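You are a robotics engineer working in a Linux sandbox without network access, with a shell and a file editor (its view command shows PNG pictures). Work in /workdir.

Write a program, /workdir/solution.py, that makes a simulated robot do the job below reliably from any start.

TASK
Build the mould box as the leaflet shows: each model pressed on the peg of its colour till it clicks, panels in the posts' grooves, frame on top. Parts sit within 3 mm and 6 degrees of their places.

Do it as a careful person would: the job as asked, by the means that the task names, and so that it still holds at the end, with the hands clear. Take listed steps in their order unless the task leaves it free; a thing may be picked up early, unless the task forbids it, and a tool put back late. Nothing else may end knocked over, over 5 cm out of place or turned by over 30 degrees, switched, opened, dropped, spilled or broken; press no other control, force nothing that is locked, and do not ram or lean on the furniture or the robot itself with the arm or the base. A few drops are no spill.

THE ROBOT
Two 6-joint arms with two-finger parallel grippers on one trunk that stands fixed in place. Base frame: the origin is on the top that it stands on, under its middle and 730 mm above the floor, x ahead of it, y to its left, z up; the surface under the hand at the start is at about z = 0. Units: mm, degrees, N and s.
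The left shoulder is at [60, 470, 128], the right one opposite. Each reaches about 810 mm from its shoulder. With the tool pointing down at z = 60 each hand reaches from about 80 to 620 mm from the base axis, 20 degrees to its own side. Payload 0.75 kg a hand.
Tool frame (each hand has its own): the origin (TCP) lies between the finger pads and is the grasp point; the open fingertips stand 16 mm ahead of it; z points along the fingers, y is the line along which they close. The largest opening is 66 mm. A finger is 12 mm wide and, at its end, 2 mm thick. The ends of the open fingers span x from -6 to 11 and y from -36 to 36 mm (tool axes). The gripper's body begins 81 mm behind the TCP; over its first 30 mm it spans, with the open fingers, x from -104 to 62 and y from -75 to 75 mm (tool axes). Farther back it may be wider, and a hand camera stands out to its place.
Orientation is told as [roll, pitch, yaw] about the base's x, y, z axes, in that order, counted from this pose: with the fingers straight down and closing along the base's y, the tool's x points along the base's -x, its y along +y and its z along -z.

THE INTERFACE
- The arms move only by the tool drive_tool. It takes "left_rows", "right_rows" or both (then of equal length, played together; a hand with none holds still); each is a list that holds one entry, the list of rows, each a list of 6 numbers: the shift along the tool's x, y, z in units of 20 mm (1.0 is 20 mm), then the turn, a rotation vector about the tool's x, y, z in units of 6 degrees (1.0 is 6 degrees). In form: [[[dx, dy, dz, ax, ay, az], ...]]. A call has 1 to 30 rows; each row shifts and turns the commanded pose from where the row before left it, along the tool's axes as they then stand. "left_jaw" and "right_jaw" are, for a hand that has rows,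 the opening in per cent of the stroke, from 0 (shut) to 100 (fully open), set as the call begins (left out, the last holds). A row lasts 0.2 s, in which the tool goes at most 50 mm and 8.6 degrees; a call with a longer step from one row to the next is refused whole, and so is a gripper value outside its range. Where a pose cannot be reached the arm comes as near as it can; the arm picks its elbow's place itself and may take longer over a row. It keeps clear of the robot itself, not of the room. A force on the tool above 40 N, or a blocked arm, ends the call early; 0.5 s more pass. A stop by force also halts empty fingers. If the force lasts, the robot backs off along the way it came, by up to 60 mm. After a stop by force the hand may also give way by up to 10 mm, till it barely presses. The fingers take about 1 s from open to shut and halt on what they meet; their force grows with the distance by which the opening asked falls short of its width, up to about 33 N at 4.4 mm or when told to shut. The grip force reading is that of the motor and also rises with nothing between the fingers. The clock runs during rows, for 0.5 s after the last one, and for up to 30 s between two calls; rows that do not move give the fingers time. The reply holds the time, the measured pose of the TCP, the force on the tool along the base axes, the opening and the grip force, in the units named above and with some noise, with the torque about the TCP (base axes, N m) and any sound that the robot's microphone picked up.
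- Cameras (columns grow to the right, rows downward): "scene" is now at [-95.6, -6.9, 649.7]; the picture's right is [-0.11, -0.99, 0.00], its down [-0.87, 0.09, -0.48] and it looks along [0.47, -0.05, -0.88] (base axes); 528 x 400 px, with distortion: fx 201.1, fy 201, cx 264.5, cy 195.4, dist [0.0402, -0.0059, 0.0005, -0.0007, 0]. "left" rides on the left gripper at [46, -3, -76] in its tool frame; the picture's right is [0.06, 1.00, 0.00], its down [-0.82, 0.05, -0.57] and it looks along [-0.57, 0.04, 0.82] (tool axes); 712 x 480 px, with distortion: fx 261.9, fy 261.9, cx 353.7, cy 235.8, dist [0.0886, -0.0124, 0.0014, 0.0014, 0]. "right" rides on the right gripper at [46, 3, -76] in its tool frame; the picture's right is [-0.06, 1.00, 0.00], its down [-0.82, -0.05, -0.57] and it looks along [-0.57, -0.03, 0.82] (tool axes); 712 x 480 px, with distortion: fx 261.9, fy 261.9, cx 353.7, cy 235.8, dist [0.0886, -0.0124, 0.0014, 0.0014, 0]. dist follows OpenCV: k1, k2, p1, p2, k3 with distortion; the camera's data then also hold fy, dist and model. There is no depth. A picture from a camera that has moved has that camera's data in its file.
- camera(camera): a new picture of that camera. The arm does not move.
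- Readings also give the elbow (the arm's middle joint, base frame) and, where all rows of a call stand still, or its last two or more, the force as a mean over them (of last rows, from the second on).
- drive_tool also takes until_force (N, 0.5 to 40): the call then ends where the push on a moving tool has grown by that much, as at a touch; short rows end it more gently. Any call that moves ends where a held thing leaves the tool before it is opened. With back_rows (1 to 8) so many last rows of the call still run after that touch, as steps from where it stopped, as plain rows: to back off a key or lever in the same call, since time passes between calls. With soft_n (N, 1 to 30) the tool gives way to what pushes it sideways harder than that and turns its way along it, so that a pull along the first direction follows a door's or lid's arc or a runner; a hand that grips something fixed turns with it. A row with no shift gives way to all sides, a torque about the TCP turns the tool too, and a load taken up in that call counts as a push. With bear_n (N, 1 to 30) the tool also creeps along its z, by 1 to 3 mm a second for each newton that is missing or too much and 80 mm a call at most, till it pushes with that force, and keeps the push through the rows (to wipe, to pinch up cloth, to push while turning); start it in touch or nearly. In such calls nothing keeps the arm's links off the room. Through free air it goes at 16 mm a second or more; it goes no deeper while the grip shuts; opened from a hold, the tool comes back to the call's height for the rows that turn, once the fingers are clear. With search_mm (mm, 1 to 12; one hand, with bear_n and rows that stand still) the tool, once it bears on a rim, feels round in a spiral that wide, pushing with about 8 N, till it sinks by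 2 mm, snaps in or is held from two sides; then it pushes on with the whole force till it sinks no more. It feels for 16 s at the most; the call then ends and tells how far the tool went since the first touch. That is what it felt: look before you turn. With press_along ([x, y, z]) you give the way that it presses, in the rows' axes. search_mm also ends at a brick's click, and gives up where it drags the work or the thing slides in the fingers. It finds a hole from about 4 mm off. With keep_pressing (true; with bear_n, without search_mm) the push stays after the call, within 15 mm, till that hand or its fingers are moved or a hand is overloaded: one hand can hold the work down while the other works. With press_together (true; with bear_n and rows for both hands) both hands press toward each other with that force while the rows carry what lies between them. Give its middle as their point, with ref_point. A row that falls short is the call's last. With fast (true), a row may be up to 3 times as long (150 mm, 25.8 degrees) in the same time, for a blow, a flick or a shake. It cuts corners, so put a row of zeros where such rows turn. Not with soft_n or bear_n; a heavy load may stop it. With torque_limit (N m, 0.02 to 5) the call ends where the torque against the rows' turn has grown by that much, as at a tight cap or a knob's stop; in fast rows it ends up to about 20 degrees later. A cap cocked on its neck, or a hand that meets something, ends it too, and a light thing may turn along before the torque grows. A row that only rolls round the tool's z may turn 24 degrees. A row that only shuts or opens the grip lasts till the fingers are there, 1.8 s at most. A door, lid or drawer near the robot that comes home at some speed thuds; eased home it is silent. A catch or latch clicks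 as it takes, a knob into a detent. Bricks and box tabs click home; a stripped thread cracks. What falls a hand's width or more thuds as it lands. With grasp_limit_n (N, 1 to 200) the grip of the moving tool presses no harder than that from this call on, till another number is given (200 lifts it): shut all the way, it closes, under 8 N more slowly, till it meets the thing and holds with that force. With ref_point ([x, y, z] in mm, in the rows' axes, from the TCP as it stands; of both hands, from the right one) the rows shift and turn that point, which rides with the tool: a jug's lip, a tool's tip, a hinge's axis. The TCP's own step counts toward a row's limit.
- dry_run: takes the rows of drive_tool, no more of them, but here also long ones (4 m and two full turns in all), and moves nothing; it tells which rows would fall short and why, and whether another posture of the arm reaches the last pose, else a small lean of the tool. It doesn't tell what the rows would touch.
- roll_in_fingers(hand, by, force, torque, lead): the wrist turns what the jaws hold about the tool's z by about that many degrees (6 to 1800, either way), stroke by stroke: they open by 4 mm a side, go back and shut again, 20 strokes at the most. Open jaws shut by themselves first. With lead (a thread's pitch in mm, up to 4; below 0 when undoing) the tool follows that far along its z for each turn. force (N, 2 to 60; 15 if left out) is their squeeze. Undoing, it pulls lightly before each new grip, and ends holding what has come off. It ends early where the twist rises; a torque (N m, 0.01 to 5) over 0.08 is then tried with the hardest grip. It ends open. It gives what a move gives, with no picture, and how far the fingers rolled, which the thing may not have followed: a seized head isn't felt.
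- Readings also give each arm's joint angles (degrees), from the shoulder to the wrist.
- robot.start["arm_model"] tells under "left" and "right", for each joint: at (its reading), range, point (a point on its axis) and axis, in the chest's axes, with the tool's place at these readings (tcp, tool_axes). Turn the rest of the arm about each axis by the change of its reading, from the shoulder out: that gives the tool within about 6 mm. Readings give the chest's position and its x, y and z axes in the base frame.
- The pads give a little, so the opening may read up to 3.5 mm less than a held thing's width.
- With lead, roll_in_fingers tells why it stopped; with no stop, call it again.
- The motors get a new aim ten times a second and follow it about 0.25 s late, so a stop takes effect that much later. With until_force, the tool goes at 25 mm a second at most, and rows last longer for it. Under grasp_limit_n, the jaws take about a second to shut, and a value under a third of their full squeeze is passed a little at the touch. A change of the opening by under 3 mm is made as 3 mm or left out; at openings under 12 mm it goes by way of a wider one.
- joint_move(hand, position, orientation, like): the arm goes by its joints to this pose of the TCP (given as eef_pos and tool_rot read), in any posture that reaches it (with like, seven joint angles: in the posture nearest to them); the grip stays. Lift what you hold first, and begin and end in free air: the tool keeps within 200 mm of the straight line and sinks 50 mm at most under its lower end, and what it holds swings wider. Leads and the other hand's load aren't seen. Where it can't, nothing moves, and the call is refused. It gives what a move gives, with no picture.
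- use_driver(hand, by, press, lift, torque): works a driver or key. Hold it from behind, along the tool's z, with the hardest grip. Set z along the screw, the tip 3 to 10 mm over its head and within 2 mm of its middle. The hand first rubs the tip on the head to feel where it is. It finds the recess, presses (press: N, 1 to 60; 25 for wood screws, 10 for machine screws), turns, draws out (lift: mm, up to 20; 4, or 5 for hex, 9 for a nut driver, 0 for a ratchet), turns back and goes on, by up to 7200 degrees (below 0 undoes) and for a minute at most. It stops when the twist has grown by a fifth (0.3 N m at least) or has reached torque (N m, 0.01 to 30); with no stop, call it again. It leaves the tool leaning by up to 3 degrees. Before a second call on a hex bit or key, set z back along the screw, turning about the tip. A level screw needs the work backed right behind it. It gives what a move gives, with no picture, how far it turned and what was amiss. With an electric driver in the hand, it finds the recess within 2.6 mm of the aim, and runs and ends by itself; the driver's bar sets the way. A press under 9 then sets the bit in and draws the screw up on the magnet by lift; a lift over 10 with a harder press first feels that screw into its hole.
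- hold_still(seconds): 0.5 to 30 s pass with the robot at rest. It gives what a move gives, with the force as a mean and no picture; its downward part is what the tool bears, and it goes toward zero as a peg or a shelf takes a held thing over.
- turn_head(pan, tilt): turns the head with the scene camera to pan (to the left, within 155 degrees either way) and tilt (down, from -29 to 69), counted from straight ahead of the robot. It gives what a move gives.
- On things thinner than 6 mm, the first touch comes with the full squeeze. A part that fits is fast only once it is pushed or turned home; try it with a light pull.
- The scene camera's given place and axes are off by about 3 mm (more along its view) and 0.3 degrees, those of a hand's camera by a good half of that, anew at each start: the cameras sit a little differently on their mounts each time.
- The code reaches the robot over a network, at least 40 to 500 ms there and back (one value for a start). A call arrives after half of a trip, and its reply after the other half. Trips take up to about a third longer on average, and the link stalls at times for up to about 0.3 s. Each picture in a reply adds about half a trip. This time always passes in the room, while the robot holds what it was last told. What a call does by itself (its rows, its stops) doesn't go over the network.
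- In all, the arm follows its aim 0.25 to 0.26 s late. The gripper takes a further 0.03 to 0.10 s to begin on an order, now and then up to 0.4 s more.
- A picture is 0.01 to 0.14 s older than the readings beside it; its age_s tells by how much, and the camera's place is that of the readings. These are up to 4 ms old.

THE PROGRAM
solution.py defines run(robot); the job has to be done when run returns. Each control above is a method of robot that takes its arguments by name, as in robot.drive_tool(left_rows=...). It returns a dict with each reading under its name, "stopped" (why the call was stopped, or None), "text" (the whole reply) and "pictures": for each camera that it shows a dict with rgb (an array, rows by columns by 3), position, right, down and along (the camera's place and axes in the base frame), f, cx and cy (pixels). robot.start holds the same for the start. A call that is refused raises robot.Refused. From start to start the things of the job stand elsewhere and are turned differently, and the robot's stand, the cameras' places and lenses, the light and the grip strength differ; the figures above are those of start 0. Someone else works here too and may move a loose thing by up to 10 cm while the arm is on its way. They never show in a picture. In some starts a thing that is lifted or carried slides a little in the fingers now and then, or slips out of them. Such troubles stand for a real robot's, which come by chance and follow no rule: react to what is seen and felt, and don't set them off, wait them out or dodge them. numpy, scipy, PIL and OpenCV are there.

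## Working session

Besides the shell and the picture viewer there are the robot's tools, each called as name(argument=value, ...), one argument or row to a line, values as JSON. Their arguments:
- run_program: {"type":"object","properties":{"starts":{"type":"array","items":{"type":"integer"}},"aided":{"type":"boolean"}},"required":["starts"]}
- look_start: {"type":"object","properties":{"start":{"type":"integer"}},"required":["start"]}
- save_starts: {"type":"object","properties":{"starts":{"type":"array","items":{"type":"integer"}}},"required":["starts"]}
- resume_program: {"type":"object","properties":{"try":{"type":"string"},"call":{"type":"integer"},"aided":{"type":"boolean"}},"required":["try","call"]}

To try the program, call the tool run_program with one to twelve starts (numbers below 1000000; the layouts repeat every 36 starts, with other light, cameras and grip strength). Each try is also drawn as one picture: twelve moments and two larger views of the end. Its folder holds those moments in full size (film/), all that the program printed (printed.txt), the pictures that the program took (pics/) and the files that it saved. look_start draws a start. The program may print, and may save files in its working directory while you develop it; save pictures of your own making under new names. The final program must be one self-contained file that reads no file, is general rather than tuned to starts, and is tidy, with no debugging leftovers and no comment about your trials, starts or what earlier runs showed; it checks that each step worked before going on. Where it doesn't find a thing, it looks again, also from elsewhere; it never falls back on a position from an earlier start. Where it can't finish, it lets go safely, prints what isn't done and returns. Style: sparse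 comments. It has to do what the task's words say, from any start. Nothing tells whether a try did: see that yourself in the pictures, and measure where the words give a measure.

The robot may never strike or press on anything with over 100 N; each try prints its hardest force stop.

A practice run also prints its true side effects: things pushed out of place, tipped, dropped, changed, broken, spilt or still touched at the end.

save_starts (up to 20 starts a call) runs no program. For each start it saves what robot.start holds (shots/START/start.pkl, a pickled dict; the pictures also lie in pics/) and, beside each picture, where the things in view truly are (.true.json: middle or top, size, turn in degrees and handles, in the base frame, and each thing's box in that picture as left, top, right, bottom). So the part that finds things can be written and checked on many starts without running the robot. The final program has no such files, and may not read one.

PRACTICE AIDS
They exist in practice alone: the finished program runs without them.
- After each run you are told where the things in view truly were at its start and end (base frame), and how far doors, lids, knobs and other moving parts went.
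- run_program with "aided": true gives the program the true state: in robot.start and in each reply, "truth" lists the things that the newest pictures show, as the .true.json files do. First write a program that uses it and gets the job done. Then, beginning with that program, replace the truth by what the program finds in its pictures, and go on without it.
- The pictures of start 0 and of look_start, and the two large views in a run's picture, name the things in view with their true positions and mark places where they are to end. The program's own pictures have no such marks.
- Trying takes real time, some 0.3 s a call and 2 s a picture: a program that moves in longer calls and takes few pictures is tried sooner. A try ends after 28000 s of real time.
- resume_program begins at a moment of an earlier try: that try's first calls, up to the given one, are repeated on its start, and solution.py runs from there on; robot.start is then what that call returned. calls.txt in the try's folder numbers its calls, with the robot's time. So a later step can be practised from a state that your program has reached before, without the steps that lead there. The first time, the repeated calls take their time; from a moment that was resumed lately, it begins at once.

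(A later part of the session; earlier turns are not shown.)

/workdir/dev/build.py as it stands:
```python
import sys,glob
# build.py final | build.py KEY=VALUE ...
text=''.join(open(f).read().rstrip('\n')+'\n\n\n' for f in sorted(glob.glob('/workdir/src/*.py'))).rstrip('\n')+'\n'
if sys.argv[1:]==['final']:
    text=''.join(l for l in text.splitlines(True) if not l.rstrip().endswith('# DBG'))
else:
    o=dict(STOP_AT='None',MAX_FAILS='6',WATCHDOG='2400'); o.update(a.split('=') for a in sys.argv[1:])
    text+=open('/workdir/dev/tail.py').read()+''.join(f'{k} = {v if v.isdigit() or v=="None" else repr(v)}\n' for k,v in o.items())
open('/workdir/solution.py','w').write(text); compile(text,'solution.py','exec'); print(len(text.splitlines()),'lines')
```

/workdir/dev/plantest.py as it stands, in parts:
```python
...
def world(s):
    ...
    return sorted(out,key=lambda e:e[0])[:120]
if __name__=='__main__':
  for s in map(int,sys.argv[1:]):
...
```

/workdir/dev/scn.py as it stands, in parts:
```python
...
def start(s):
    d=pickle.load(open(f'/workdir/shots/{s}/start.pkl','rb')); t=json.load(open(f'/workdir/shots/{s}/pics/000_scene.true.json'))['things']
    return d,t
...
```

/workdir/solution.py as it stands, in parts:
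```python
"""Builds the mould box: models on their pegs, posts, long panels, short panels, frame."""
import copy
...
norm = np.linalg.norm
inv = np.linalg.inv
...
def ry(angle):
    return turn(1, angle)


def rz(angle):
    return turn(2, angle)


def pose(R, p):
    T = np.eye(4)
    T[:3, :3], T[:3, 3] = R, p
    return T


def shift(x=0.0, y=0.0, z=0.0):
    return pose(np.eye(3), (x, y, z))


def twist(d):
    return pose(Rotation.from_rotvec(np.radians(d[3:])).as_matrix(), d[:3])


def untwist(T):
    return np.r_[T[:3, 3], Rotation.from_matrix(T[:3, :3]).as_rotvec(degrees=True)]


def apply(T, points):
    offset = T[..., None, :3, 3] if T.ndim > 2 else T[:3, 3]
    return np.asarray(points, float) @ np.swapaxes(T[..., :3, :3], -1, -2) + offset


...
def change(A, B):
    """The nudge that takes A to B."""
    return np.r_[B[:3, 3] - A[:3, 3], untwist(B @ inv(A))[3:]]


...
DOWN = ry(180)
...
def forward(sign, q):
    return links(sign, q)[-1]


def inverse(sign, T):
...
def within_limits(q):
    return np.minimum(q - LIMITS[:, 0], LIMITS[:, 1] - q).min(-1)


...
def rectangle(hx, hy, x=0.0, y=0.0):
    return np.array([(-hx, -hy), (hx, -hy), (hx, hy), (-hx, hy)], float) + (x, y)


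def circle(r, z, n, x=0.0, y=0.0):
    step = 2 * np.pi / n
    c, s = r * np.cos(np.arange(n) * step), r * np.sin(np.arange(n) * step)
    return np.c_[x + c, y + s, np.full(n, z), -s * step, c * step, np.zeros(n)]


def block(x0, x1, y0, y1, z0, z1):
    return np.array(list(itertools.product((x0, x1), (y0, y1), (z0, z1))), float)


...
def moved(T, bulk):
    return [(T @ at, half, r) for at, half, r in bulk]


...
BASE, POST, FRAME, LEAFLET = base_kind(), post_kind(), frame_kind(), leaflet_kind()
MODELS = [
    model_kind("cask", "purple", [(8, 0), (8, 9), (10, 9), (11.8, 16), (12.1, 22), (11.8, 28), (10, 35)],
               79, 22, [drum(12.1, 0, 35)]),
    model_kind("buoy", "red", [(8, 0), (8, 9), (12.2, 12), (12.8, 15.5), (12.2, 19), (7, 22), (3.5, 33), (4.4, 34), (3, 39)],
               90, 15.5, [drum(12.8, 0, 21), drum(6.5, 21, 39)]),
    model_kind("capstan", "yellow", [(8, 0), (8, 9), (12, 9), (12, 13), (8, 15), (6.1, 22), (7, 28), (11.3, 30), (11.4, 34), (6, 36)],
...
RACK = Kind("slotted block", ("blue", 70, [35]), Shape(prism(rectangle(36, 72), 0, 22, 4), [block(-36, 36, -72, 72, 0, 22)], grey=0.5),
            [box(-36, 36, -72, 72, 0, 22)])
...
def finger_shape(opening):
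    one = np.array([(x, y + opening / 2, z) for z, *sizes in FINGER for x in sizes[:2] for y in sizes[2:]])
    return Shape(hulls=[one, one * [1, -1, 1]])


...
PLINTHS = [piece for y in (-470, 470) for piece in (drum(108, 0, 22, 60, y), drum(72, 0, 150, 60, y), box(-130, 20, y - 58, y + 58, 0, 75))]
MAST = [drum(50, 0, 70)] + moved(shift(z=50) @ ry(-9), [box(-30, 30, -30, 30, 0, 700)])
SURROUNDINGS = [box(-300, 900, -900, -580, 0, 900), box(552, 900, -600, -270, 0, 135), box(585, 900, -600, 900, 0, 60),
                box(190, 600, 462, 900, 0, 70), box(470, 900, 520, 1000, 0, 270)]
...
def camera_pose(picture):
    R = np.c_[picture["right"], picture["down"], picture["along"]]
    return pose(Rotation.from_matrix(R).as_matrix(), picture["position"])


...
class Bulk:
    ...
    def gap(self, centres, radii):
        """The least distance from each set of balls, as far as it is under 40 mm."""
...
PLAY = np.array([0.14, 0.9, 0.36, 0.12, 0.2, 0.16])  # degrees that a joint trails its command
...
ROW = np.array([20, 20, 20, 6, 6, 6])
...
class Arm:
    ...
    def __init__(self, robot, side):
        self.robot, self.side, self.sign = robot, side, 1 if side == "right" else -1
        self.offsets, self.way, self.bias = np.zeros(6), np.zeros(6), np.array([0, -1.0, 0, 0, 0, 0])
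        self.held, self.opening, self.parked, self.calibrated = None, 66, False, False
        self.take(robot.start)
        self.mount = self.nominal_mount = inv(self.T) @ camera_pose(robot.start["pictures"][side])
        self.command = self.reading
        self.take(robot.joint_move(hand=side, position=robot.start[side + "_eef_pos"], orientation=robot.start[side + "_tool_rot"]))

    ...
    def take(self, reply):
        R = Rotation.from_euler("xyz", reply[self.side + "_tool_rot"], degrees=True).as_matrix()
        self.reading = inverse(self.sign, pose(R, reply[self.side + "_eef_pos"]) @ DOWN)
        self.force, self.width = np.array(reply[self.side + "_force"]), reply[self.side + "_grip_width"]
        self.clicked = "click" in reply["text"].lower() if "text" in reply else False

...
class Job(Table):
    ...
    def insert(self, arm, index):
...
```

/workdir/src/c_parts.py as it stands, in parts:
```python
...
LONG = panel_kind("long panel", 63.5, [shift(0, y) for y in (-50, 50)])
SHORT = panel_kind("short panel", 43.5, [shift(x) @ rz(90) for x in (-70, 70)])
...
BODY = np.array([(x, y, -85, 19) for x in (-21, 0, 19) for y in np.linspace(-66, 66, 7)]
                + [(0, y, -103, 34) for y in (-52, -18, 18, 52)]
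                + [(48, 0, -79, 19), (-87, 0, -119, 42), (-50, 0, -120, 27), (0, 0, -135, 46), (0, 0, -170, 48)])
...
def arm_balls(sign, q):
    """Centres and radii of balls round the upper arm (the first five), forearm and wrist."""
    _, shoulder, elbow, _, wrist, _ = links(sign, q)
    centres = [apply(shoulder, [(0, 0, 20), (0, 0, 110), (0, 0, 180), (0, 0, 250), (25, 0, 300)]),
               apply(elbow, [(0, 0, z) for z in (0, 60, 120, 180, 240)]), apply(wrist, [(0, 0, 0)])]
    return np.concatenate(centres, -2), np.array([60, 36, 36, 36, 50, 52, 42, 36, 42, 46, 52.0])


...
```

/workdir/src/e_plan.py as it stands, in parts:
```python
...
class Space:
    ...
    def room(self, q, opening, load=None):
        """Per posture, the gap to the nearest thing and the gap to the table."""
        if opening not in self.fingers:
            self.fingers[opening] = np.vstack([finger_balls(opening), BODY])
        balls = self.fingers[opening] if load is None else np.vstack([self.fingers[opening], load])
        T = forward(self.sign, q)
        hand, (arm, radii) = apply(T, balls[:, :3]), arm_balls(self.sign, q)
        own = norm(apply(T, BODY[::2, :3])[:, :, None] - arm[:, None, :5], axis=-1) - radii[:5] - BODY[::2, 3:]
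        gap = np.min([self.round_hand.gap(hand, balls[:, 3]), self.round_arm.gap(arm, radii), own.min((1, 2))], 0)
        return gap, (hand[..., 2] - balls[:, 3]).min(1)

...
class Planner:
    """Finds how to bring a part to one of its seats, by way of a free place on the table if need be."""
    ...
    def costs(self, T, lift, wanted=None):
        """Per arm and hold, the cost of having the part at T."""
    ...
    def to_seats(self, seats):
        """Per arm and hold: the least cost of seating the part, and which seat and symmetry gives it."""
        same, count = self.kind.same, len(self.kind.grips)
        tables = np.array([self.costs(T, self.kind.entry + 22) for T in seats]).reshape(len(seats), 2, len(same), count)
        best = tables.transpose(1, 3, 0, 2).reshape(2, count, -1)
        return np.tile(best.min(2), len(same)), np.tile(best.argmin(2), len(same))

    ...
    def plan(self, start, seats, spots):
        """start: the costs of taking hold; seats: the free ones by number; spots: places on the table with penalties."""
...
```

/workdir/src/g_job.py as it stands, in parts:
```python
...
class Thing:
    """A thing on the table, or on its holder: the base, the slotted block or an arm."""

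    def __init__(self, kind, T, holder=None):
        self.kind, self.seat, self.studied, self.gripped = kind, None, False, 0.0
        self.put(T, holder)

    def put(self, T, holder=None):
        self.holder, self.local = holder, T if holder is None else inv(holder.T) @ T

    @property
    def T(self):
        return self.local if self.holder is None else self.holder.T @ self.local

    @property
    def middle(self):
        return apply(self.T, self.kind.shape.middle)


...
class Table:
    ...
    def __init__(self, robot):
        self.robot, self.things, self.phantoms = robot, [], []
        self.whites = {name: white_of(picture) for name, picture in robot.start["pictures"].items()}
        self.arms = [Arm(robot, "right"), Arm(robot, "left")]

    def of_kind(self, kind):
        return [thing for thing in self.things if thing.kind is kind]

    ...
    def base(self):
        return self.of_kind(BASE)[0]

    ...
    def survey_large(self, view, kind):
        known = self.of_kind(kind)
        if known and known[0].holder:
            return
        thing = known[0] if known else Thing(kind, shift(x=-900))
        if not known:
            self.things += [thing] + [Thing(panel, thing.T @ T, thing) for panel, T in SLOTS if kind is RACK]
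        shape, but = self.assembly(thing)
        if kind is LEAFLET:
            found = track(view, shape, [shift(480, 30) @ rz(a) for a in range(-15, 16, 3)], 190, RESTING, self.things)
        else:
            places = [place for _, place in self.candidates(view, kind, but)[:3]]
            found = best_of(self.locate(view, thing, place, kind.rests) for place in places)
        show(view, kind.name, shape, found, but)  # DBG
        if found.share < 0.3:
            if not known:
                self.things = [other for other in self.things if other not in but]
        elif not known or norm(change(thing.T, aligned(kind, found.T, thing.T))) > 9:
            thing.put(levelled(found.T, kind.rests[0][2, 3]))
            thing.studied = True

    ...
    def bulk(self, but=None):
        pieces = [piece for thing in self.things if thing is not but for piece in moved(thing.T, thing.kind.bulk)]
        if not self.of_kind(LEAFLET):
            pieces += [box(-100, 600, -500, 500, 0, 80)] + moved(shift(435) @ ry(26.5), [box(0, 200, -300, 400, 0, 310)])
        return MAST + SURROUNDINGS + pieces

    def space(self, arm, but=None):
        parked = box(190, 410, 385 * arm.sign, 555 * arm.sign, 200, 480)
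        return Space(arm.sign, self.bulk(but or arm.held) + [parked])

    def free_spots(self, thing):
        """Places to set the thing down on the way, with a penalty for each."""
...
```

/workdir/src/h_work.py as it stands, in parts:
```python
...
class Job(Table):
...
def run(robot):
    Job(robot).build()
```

```bash
cd /workdir && wc -l src/* && sed -i 's/\[shift(480, 30) @ rz(a) for a in range(-15, 16, 3)\], 190,/[shift(480, -40) @ rz(a) for a in range(-9, 10, 3)], 180,/' src/g_job.py && cat > dev/mock.py <<'E'
import sys,runpy,time
sys.path.insert(0,'/workdir/dev')
from plantest import *
COL={'base':(112,112,114),'post':(50,53,58),'cask':(95,70,135),'buoy':(135,50,45),'capstan':(140,122,55),'long panel':(45,78,100),'short panel':(45,78,100),'frame':(145,72,40),'slotted block':(125,98,65),'leaflet':(150,150,150)}
def facets(h):
    H=ConvexHull(h); return h[H.simplices],H.equations[:,:3]
_F={}
def render(cam,pic,items):
    k=2; w,h=pic['rgb'].shape[1::-1]; im=np.full((h*k,w*k,3),160,np.uint8); back=inv(cam)
    def poly(P,c):
        p=apply(back,P); out=[]
        for a,b in zip(p,np.roll(p,-1,0)):
            if a[2]>10: out.append(a)
            if (a[2]>10)!=(b[2]>10): out.append(a+(b-a)*(10-a[2])/(b[2]-a[2]))
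        if len(out)<3: return
        p=np.array(out); uv=((p[:,:2]/p[:,2:]*[pic['f'],pic['fy']]+[pic['cx'],pic['cy']])+.5)*k-.5
        cv2.fillConvexPoly(im,(np.clip(uv,-3e4,3e4)*16).astype(np.int32),tuple(map(float,c)),cv2.LINE_8,4)
    poly(np.c_[rectangle(180,330,270,0),np.zeros(4)],(75,115,95))
    todo=[]
    for layer,T,hull,c in items:
        key=id(hull)
        if key not in _F: _F[key]=(hull,*facets(hull))
        _,tri,n=_F[key]; tri=tri@T[:3,:3].T+T[:3,3]; n=n@T[:3,:3].T
        d=norm(tri.mean((0,1))-cam[:3,3]); vis=((cam[:3,3]-tri[:,0])*n).sum(1)>0
        for t,m in zip(tri[vis],n[vis]): todo.append(((layer,m[2]>.9 if layer==0 else 0,-d),t,np.array(c)*(.72+.28*m@[.25,.35,.9])))
    for _,t,c in sorted(todo,key=lambda e:e[0]): poly(t,c)
    im=cv2.resize(im,(w,h),interpolation=cv2.INTER_AREA)+np.random.normal(0,1.2,(h,w,3))
    return np.clip(im,0,255).astype(np.uint8)
DISCS=[(np.vstack([circle(12,z,24,x)[:,:3] for z in(0,.4)]),COL[n]) for x,n in((-38,'buoy'),(0,'cask'),(38,'capstan'))]
FLOOR=block(-95,95,-75,75,-15,-10); lean=ry(26.5)
BARS=[apply(lean,block(-.5,0,*e)) for e in[(y-1.5,y+1.5,14,276) for y in(-101,1,102)]+[(-200,200,144.5,147.5),(-194,-106,34,106)]]
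class Robot:
    class Refused(Exception): pass
    def __init__(s,st,faults=''):
        s.first,_=start(st%36); s.W=world(st%36); s.rng=np.random.default_rng(st); s.faults=faults; s.t=0; s.n=0; s.text=''
        s.A={}
        for h,sg in(('left',-1),('right',1)):
            T=pose(Rotation.from_euler('xyz',s.first[h+'_tool_rot'],degrees=True).as_matrix(),s.first[h+'_eef_pos'])@DOWN
            s.A[h]=dict(sg=sg,C=T,q=inverse(sg,T),off=s.rng.normal(size=6)*[1,1,1,1.5,1.5,2.5],nom=inv(T)@camera_pose(s.first['pictures'][h]),err=twist(s.rng.normal(size=6)*[1.5,1.5,1.5,.15,.15,.15]),w=66.,held=None)
        s.base=[w for w in s.W if w[0] is BASE][0]
        s.start=s.reply(); s.start['pictures']={c:s.shot(c) for c in('scene','left','right')}
    def true(s,a): return forward(a['sg'],a['q']+a['off'])
    def shot(s,c):
        pic=dict(s.first['pictures'][c]); pic['dist']=np.zeros(5); items=[]
        if c=='scene': cam=camera_pose(pic)
        else:
            a=s.A[c]; T=forward(a['sg'],a['q'])@a['nom']; cam=s.true(a)@a['nom']@a['err']
            pic.update(position=T[:3,3],right=T[:3,0],down=T[:3,1],along=T[:3,2]); items+=[(4,s.true(a),h,(35,35,35)) for h in finger_shape(max(a['w'],0)).hulls]
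        for k,T,_ in s.W:
            items+=[(0 if k in(BASE,LEAFLET,RACK) else 2,T,h,COL[k.name]) for h in k.shape.hulls]
            if k is BASE: items+=[(-1,T,FLOOR,(95,95,95))]+[(1,T,h,c) for h,c in DISCS]
            if k is LEAFLET: items+=[(1,T,h,(70,70,70)) for h in BARS]
        pic['rgb']=render(cam,pic,items); return pic
    def reply(s,stopped=None):
        r=dict(time=round(s.t,1),stopped=stopped,text=s.text,pictures={}); s.text=''
        for h,a in s.A.items():
            T=forward(a['sg'],a['q']); r[h+'_eef_pos']=list(T[:3,3].round(1)); r[h+'_tool_rot']=list(Rotation.from_matrix((T@DOWN)[:3,:3]).as_euler('xyz',degrees=True).round(1))
            r[h+'_force']=[0,0,0]; r[h+'_grip_width']=a['w']
        return r
    def sunk(s,w):
        k,T,_=w; b=inv(s.base[1]); low=apply(T,k.shape.corners)[:,2].min()
        for S in k.seats:
            d=apply(b@T,k.shape.middle)-apply(S,k.shape.middle)
            if norm(d[:2])<1.3: return -d[2],True
            if norm(d[:2])<9: return k.entry-d[2],False
        return -low,False
    def step(s,a):
        c=inverse(a['sg'],a['C'])+[0,1,0,0,0,0]
        assert within_limits(c)>-9,('limit',c)
        old=a['q']; a['q']=np.clip(old,c-PLAY*1.08,c+PLAY*1.08)+s.rng.normal(size=6)*.01
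        if a['held']:
            w,local=a['held']; was=w[1]; w[1]=s.true(a)@local; d,seat=s.sunk(w)
            if d>0 and w[1][2,3]<was[2,3]+.5 and not a.get('fresh'):
                if seat and w[0] in MODELS and d>3: s.text='sound: click'
                T=shift(z=d)@s.true(a)
                if d>2.5 and a['rows']<3: T=pose(a['T0'][:3,:3],np.r_[a['T0'][:2,3],T[2,3]]); w[1]=T@local; T=shift(z=s.sunk(w)[0])@T
                a['q']=inverse(a['sg'],T)-a['off']; w[1]=s.true(a)@local
    def drive_tool(s,**k):
        s.n+=1; s.t+=.7; stopped=None
        for h,a in s.A.items():
            rows=k.get(h+'_rows',[[]])[0]; assert len(rows)<=30; a['rows']=len(rows); a['T0']=s.true(a)
            if h+'_jaw' in k:
                assert 0<=k[h+'_jaw']<=100.0001
                a['w']=k[h+'_jaw']*.66; a['held']=None; T=s.true(a)
                if a['w']==0:
                    for w in s.W:
                        p=apply(inv(w[1])@T,[2.5,0,11])
                        if w[0].grips and Bulk(w[0].bulk).gap(p[None,None],np.zeros(1))[0]<2:
                            g=min(((norm(change(S@g.T,inv(w[1])@T)),i,S@g.T,g) for i,(S,g) in enumerate(itertools.product(w[0].same,w[0].grips))))
                            e=untwist(inv(T)@w[1]@g[2]); 
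                            if w[0] not in MODELS: w[1]=T@twist(e*[1,0,1,0,1,0])@inv(g[2])
                            a['held']=(w,inv(T)@w[1]); a['w']=g[3].width-1; a['fresh']=True; break
            for row in rows:
                d=np.array(row)*ROW; assert norm(d[:3])<=50 and norm(d[3:])<=8.6,d
                a['C']=a['C']@twist(d); s.t+=.2; s.step(a)
            if rows and h+'_jaw' not in k: a['fresh']=False
            if a['held'] and len(rows)>8:
                w,local=a['held']
                if 's' in s.faults and s.rng.random()<.15: print('MOCK slide',w[0].name); a['held']=(w,shift(s.rng.normal()*2,0,4)@ry(s.rng.normal()*4)@local); s.step(a)
                if 'd' in s.faults and s.rng.random()<.1:
                    B=Bulk(bulk(s.W,w)+PLINTHS)
                    for _ in range(200):
                        p=w[1][:3,3]*[1,1,0]+s.rng.normal(size=3)*[50,50,0]
                        if B.gap(p[None,None]+[0,0,8],np.array([w[0].shape.radius]))[0]>0: break
                    w[1]=shift(*p)@rz(s.rng.random()*360)@w[0].rests[0 if w[0] in MODELS else -1]; a['held']=None; a['w']=0; stopped='the held thing left'; print('MOCK drop',w[0].name,p)
            if 'm' in s.faults and len(rows)>8 and s.rng.random()<.02:
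                loose=[w for w in s.W if w[0] in MODELS+[POST,FRAME,BASE] and not any(b['held'] and b['held'][0] is w for b in s.A.values()) and (w is s.base or norm(w[1][:2,3]-s.base[1][:2,3])>100)]
                w=loose[s.rng.integers(len(loose))]; fam=[v for v in s.W if v is w or w is s.base and norm(v[1][:2,3]-w[1][:2,3])<90 and not any(b['held'] and b['held'][0] is v for b in s.A.values())]
                B=Bulk(MAST+PLINTHS+SURROUNDINGS+[p for v in s.W if not any(v is f for f in fam) for p in moved(v[1],v[0].bulk)])
                for _ in range(30):
                    M=shift(*s.rng.uniform(-70,70,2))
                    if B.gap(apply(M@w[1],w[0].shape.corners)[None],np.zeros(1))[0]>15:
                        for v in fam: v[1]=M@v[1]
                        print('MOCK move',w[0].name,M[:2,3]); break
        return s.reply(stopped)
    def joint_move(s,hand,position,orientation,like=None):
        a=s.A[hand]; a['C']=pose(Rotation.from_euler('xyz',orientation,degrees=True).as_matrix(),position)@DOWN; a['rows']=9; s.step(a); return s.reply()
    def hold_still(s,seconds): return s.reply()
    def turn_head(s,pan,tilt): return s.reply()
    def camera(s,camera):
        s.n+=1; p=s.shot(camera); cv2.imwrite(f'pics/{s.n:03d}_{camera}.png',p['rgb'][...,::-1]); return {'pictures':{camera:p}}
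if __name__=='__main__':
    st=int(sys.argv[1]); d=f'/tmp/mock{st}'; os.system(f'rm -rf {d}; mkdir -p {d}/pics'); os.chdir(d)
    r=Robot(st,''.join(sys.argv[2:])); runpy.run_path('/workdir/solution.py')['run'](r)
    for k,T,_ in r.W:
        if k.seats: print(k.name,min(norm(apply(inv(r.base[1])@T,k.shape.middle)-apply(S,k.shape.middle)) for S in k.seats).round(1),end='; ')
E
python3 dev/build.py && time timeout -s INT 400 python3 dev/mock.py 0; grep -v '   \. ' /tmp/mock0/log.txt | cut -c1-260 | head -70
```

```text
  130 src/a_math.py
  137 src/b_shape.py
  155 src/c_parts.py
  219 src/d_view.py
  181 src/e_plan.py
  160 src/f_arm.py
  210 src/g_job.py
  290 src/h_work.py
 1482 total
1588 lines
line 1459, in build
    self.prepare()
    ~~~~~~~~~~~~^^
  File "/workdir/solution.py", line 1448, in prepare
    self.look_round()
    ~~~~~~~~~~~~~~~^^
  File "/workdir/solution.py", line 1225, in look_round
    self.park(arm)
    ~~~~~~~~~^^^^^
  File "/workdir/solution.py", line 1214, in park
    self.travel(arm, shift(300, -470 * arm.sign, 220) @ DOWN)
    ~~~~~~~~~~~^^^^^^^^^^^^^^^^^^^^^^^^^^^^^^^^^^^^^^^^^^^^^^
  File "/workdir/solution.py", line 1204, in travel
    route = space.route(inverse(arm.sign, up), inverse(arm.sign, over), widest, load)
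  File "/workdir/solution.py", line 746, in route
    raise Trouble("no free way for the arm")
<run_path>.Trouble: no free way for the arm

calls 2 sim 0 real 1 cpu 3
post 222.1; post 183.8; post 300.3; post 339.0; short panel 240.4; short panel 218.4; long panel 260.4; long panel 256.5; frame 278.6; buoy 240.7; cask 185.2; capstan 230.1;    2    0.0 Traceback (most recent call last):
  File "/workdir/solution.py", line 1579, in run
    _run(_Spy(robot))
    ~~~~^^^^^^^^^^^^^
  File "/workdir/solution.py", line 1482, in run
    Job(robot).build()
    ~~~~~~~~~~~~~~~~^^
  File "/workdir/solution.py", line 1459, in build
    self.prepare()
    ~~~~~~~~~~~~^^
  File "/workdir/solution.py", line 1448, in prepare
    self.look_round()
    ~~~~~~~~~~~~~~~^^
  File "/workdir/solution.py", line 1225, in look_round
    self.park(arm)
    ~~~~~~~~~^^^^^
  File "/workdir/solution.py", line 1214, in park
    self.travel(arm, shift(300, -470 * arm.sign, 220) @ DOWN)
    ~~~~~~~~~~~^^^^^^^^^^^^^^^^^^^^^^^^^^^^^^^^^^^^^^^^^^^^^^
  File "/workdir/solution.py", line 1204, in travel
    route = space.route(inverse(arm.sign, up), inverse(arm.sign, over), widest, load)
  File "/workdir/solution.py", line 746, in route
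    raise Trouble("no free way for the arm")
<run_path>.Trouble: no free way for the arm

real	0m3.529s
user	0m2.904s
sys	0m0.493s
```

```bash
cd /workdir && cat > /tmp/d1.py <<'E'
import sys; sys.path.insert(0,'/workdir/dev')
from mock import *
trace=note=lambda *a:None
import core; core.trace=trace
r=Robot(0); j=Job(r); arm=j.arms[0]; sp=j.space(arm)
goal=shift(300, -470 * arm.sign, 220) @ DOWN
p=np.linspace(arm.q,inverse(1,goal),12); print(p[[0,-1]],sp.room(p,66))
T=forward(1,p); print(T[:,:3,3])
print(sp.round_hand.gap(apply(T,BODY[:,:3]),BODY[:,3]), sp.round_arm.gap(*arm_balls(1,p)))
E
python3 /tmp/d1.py
```

```text
[[ 41.89  12.42  76.54   0.04  91.68  41.89]
 [  0.   -22.52 114.09   0.    88.43   0.  ]] (array([7.53, 7.74, 7.89, 7.97, 8.  , 7.96, 7.87, 7.71, 7.49, 7.21, 6.87, 6.47]), array([198.17, 203.33, 207.61, 211.  , 213.46, 215.  , 215.61, 215.27, 213.99, 211.77, 208.6 , 204.51]))
[[ 372.89 -189.21  213.91]
 [ 378.66 -220.17  219.03]
 [ 381.48 -250.81  223.28]
 [ 381.45 -280.82  226.62]
 [ 378.7  -309.93  229.06]
 [ 373.4  -337.88  230.57]
 [ 365.74 -364.43  231.15]
 [ 355.92 -389.37  230.8 ]
 [ 344.19 -412.54  229.5 ]
 [ 330.78 -433.77  227.27]
 [ 315.96 -452.95  224.1 ]
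 [ 299.99 -470.    220.  ]]
[40. 40. 40. 40. 40. 40. 40. 40. 40. 40. 40. 24.] [7.53 7.74 7.89 7.97 8.   7.96 7.87 7.71 7.49 7.21 6.87 6.47]
```

```bash
cd /workdir && sed -i 's/self.round_arm.gap(arm, radii)/self.round_arm.gap(arm[:, 1:], radii[1:])/' src/e_plan.py && python3 dev/build.py && time timeout -s INT 500 python3 dev/mock.py 0; grep -v '   \. ' /tmp/mock0/log.txt | cut -c1-260 | head -70
```

```text
1588 lines
no way to bring the cask to its place
no way to bring the cask to its place
no way to bring the cask to its place
no way to bring the cask to its place
no way to bring the cask to its place
no way to bring the cask to its place
stopped early
calls 56 sim 129.7 real 156 cpu 159
post 222.1; post 183.8; post 300.3; post 339.0; short panel 240.4; short panel 218.4; long panel 260.4; long panel 256.5; frame 278.6; buoy 240.7; cask 185.2; capstan 230.1;    6    7.0 fit 1 leaflet 0.71 821 [454.98  42.88   0.87]
   6    7.0 fit 2 base 0.87 434 [294.59 -50.78  15.29]
   6    7.0 fit 3 slotted block 0.64 487 [294.99 222.95   0.1 ]
   6    7.0 fit 4 frame 0.56 463 [ 348.18 -315.24    0.11]
   6    7.0 spots cask [[0.61, [148  64]]]
   6    7.0 spots buoy [[0.58, [ 181 -224]]]
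   6    7.0 spots capstan [[0.54, [ 172 -287]]]
   6    7.0 spots post [[0.57, [106 115]], [0.52, [205 322]], [0.49, [424 331]], [0.41, [394 211]]]
   6    7.0 spots long panel []
   6    7.0 spots short panel []
   6    7.0 world leaflet[524.  43. 137.]-0:-1 base[295. -51.   8.]-107:-1 slotted block[295. 223.  11.]-114:-1 short panel[246. 245.  34.]-114:-1 short panel[279. 230.  34.]-114:-1 long panel[311. 216.  34.]-114:-1 long panel[344. 201.  34.]-114:-1 frame[ 348
   8   11.5 fit 5 base 0.86 1277 [264.63 -49.89   7.03]
   8   11.5 calibration right base [-2.31 -0.28 -1.18 -0.85 -0.63 -0.54] [ 0.28  0.63  0.14  0.01 -0.   -0.01] [0.21] [[293.01 -51.36  14.99], [ 348.18 -315.24    0.  ]]
  13   22.3 fit 6 base 0.87 1435 [292.68 -51.16  14.78]
  13   22.3 calibration right base [-2.24 -0.28 -1.18 -1.03 -0.82 -1.02] [ 0.62  0.95  0.29  0.14 -0.02 -0.03] [0.6  0.49] [[293.95 -50.69  14.99], [ 348.18 -315.24    0.  ]]
  18   34.1 fit 7 frame 0.75 1989 [ 348.71 -315.04   -0.24]
  18   34.1 calibration right frame [-2.24 -0.23 -1.28 -1.02 -0.75 -0.73] [ 0.44  1.09  0.43  0.18  0.   -0.01] [0.48 0.66 0.26] [[293.95 -50.48  15.02], [ 348.92 -314.82   -0.02]]
  20   39.8 fit 8 frame 0.74 2217 [ 348.5  -315.64   -0.59]
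  20   39.8 calibration right frame [-2.18 -0.14 -1.32 -1.11 -0.78 -0.75] [ 0.36  1.66  0.03  0.24 -0.   -0.01] [0.41 0.47 0.52 0.42] [[294.03 -50.41  15.04], [ 348.77 -315.21   -0.05]]
  25   51.0 fit 9 frame 0.68 2217 [ 348.71 -315.23   -0.14]
  25   51.0 calibration right frame [-2.19 -0.13 -1.3  -1.09 -0.79 -0.77] [ 0.45  1.8  -0.12  0.25 -0.02 -0.03] [0.33 0.5  0.62 0.27 0.6 ] [[293.97 -50.54  15.07], [ 348.62 -315.28   -0.07]]
  30   66.6 fit 10 base 0.86 1597 [293.98 -50.42  14.78]
  30   66.6 calibration right base [-2.19 -0.18 -1.27 -1.1  -0.8  -0.73] [ 0.48  1.82  0.04  0.28 -0.02 -0.03] [0.47 0.48 0.58 0.32 0.62 0.58] [[293.95 -50.49  15.09], [ 348.61 -315.26   -0.08]]
  32   70.7 fit 11 base 0.85 1564 [294.01 -50.45  15.24]
  32   70.7 calibration right base [-2.18 -0.18 -1.27 -1.1  -0.8  -0.72] [ 0.52  1.84  0.07  0.28 -0.03 -0.03] [0.39 0.45 0.6  0.32 0.61 0.61 0.53] [[293.96 -50.48  15.1 ], [ 348.61 -315.26   -0.1 ]]
  35   80.1 fit 12 slotted block 0.79 1859 [294.31 223.38   0.49]
  35   80.1 calibration left slotted block [-0.03 -0.04  0.13 -0.06 -0.26  1.35] [-0.   -0.12 -0.01 -0.01  0.   -0.01] [0.05] [[295.25 222.97   0.  ], [293.96 -50.48  15.1 ]]
  40   91.3 fit 13 slotted block 0.77 2008 [298.92 224.51   0.1 ]
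  40   91.3 calibration left slotted block [ 0.24  0.3  -0.15 -0.07 -0.15  1.34] [ 1.29  1.12  0.2  -0.15 -0.02 -0.04] [0.24 0.28] [[296.21 222.71  -0.01], [293.96 -50.48  15.1 ]]
  42   95.8 fit 14 base 0.87 1497 [295.81 -50.07  14.83]
  42   95.8 calibration left base [ 0.34  0.21 -0.06 -0.02 -0.2   1.34] [ 1.22  1.1   0.2  -0.15  0.01 -0.02] [0.24 0.55 0.3 ] [[295.41 222.27   0.  ], [294.48 -50.56  15.09]]
  47  110.6 fit 15 base 0.87 1430 [294.11 -50.55  14.31]
  47  110.6 calibration left base [ 0.19  0.05  0.3   0.15 -0.47  1.18] [ 1.71  1.54 -0.54 -0.13 -0.03 -0.05] [0.45 0.94 0.33 0.78] [[294.78 222.91   0.  ], [294.44 -50.59  15.09]]
  49  114.3 fit 16 base 0.88 1522 [294.82 -51.15  15.  ]
  49  114.3 calibration left base [ 0.17  0.01  0.5   0.14 -0.65  1.15] [ 1.9   1.81 -1.24 -0.12 -0.04 -0.06] [0.47 0.99 0.34 0.61 0.39] [[294.48 223.32  -0.03], [294.52 -50.81  15.1 ]]
  51  119.0 fit 17 slotted block 0.82 1882 [294.39 223.55   0.09]
  51  119.0 calibration left slotted block [ 0.13 -0.02  0.53  0.17 -0.69  0.94] [ 2.1   1.86 -1.16 -0.09 -0.08 -0.09] [0.74 1.24 0.34 0.3  0.23 1.32] [[294.54 223.32  -0.04], [294.66 -50.83  15.13]]
  53  121.9 fit 18 slotted block 0.79 1966 [294.61 223.     0.02]
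  53  121.9 calibration left slotted block [ 0.11 -0.04  0.53  0.19 -0.66  0.75] [ 1.9   1.79 -1.04 -0.1  -0.04 -0.06] [0.67 1.25 0.41 0.48 0.43 1.46 1.12] [[294.54 223.38  -0.07], [294.79 -50.65  15.13]]
  53  121.9 == cask
  56  129.7 fit 19 cask 0.83 241 [156.41  45.72   8.79]
  56  129.7 plan cask inf 1 0 [294.79 -50.65  15.13] lean 78.92 0.00
  56  129.7 !! TROUBLE Trouble no way to bring the cask to its place
  56  129.7 == cask
  56  129.7 plan cask inf 1 0 [294.79 -50.65  15.13] lean 78.92 0.00
  56  129.7 !! TROUBLE Trouble no way to bring the cask to its place
  56  129.7 == cask
  56  129.7 plan cask inf 1 0 [294.79 -50.65  15.13] lean 78.92 0.00
  56  129.7 !! TROUBLE Trouble no way to bring the cask to its place
  56  129.7 == cask
  56  129.7 plan cask inf 1 0 [294.79 -50.65  15.13] lean 78.92 0.00
  56  129.7 !! TROUBLE Trouble no way to bring the cask to its place
  56  129.7 == cask
  56  129.7 plan cask inf 1 0 [294.79 -50.65  15.13] lean 78.92 0.00
  56  129.7 !! TROUBLE Trouble no way to bring the cask to its place
  56  129.7 == cask
  56  129.7 plan cask inf 1 0 [294.79 -50.65  15.13] lean 78.92 0.00
  56  129.7 !! TROUBLE Trouble no way to bring the cask to its place
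real	2m38.354s
user	2m37.953s
sys	0m0.873s
```

```bash
cd /workdir && cat > dev/fake.py <<'E'
import sys,time; sys.path.insert(0,'/workdir/dev')
from mock import *
import core
core.trace=core.note=core.show=core.check=lambda *a:None
def fake(s):
    r=Robot(s); j=Job(r); j.things=[Thing(k,T) for k,T,_ in r.W]
    for t in j.things:
        t.studied=True
        if t.kind in(LONG,SHORT): t.put(t.T,j.of_kind(RACK)[0])
    return j
E
cat > /tmp/d1.py <<'E'
import sys; sys.path.insert(0,'/workdir/dev')
from fake import *
j=fake(0); t=j.of_kind(MODELS[0])[0]
P=Planner(t.kind,[j.space(a,t) for a in j.arms]); t0=time.time()
st=P.costs(t.T,40); print(np.isfinite(st).sum(1),st.min(),time.time()-t0)
e,_=P.to_seats([j.base.T@t.kind.seats[0]]); print(np.isfinite(e).sum(1),e.min(),time.time()-t0)
sp=j.free_spots(t); print(len(sp),sp[0])
import cProfile; cProfile.run('P.costs(sp[0][1],40)',sort='tottime',filename='/tmp/prof'); import pstats; pstats.Stats('/tmp/prof').sort_stats('tottime').print_stats(8)
th=P.costs(sp[0][1],40); print(th.min(),(st+th).min(),(th+e).min())
print(j.plan(t).cost)
E
python3 /tmp/d1.py
```

```text
[15 13] 0.006399999999999958 0.18760323524475098
[216 216] 1.9693683752058318e-32 0.8975448608398438
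150 (np.float64(0.20017723348592129), array([[ -0.13,   0.71,  -0.69, 182.15],
       [ -0.13,  -0.71,  -0.69,  12.15],
       [ -0.98,   0.  ,   0.19,   8.53],
       [  0.  ,   0.  ,   0.  ,   1.  ]]))
Fri Dec 25 17:12:15 2026    /tmp/prof

         36420 function calls in 0.240 seconds

   Ordered by: internal time
   List reduced from 105 to 8 due to restriction <8>

   ncalls  tottime  percall  cumtime  percall filename:lineno(function)
      180    0.059    0.000    0.098    0.001 /workdir/src/e_plan.py:18(gap)
     2399    0.040    0.000    0.040    0.000 {method 'reduce' of 'numpy.ufunc' objects}
     1276    0.022    0.000    0.024    0.000 /workdir/src/a_math.py:17(turn)
      180    0.015    0.000    0.051    0.000 /workdir/src/a_math.py:91(links)
       98    0.015    0.000    0.027    0.000 /workdir/src/a_math.py:105(inverse)
      450    0.009    0.000    0.013    0.000 /workdir/src/a_math.py:57(apply)
       90    0.007    0.000    0.179    0.002 /workdir/src/e_plan.py:52(room)


0.006399999999999958 0.012799999999999916 1.3732000000000002
5.652425136678147
```

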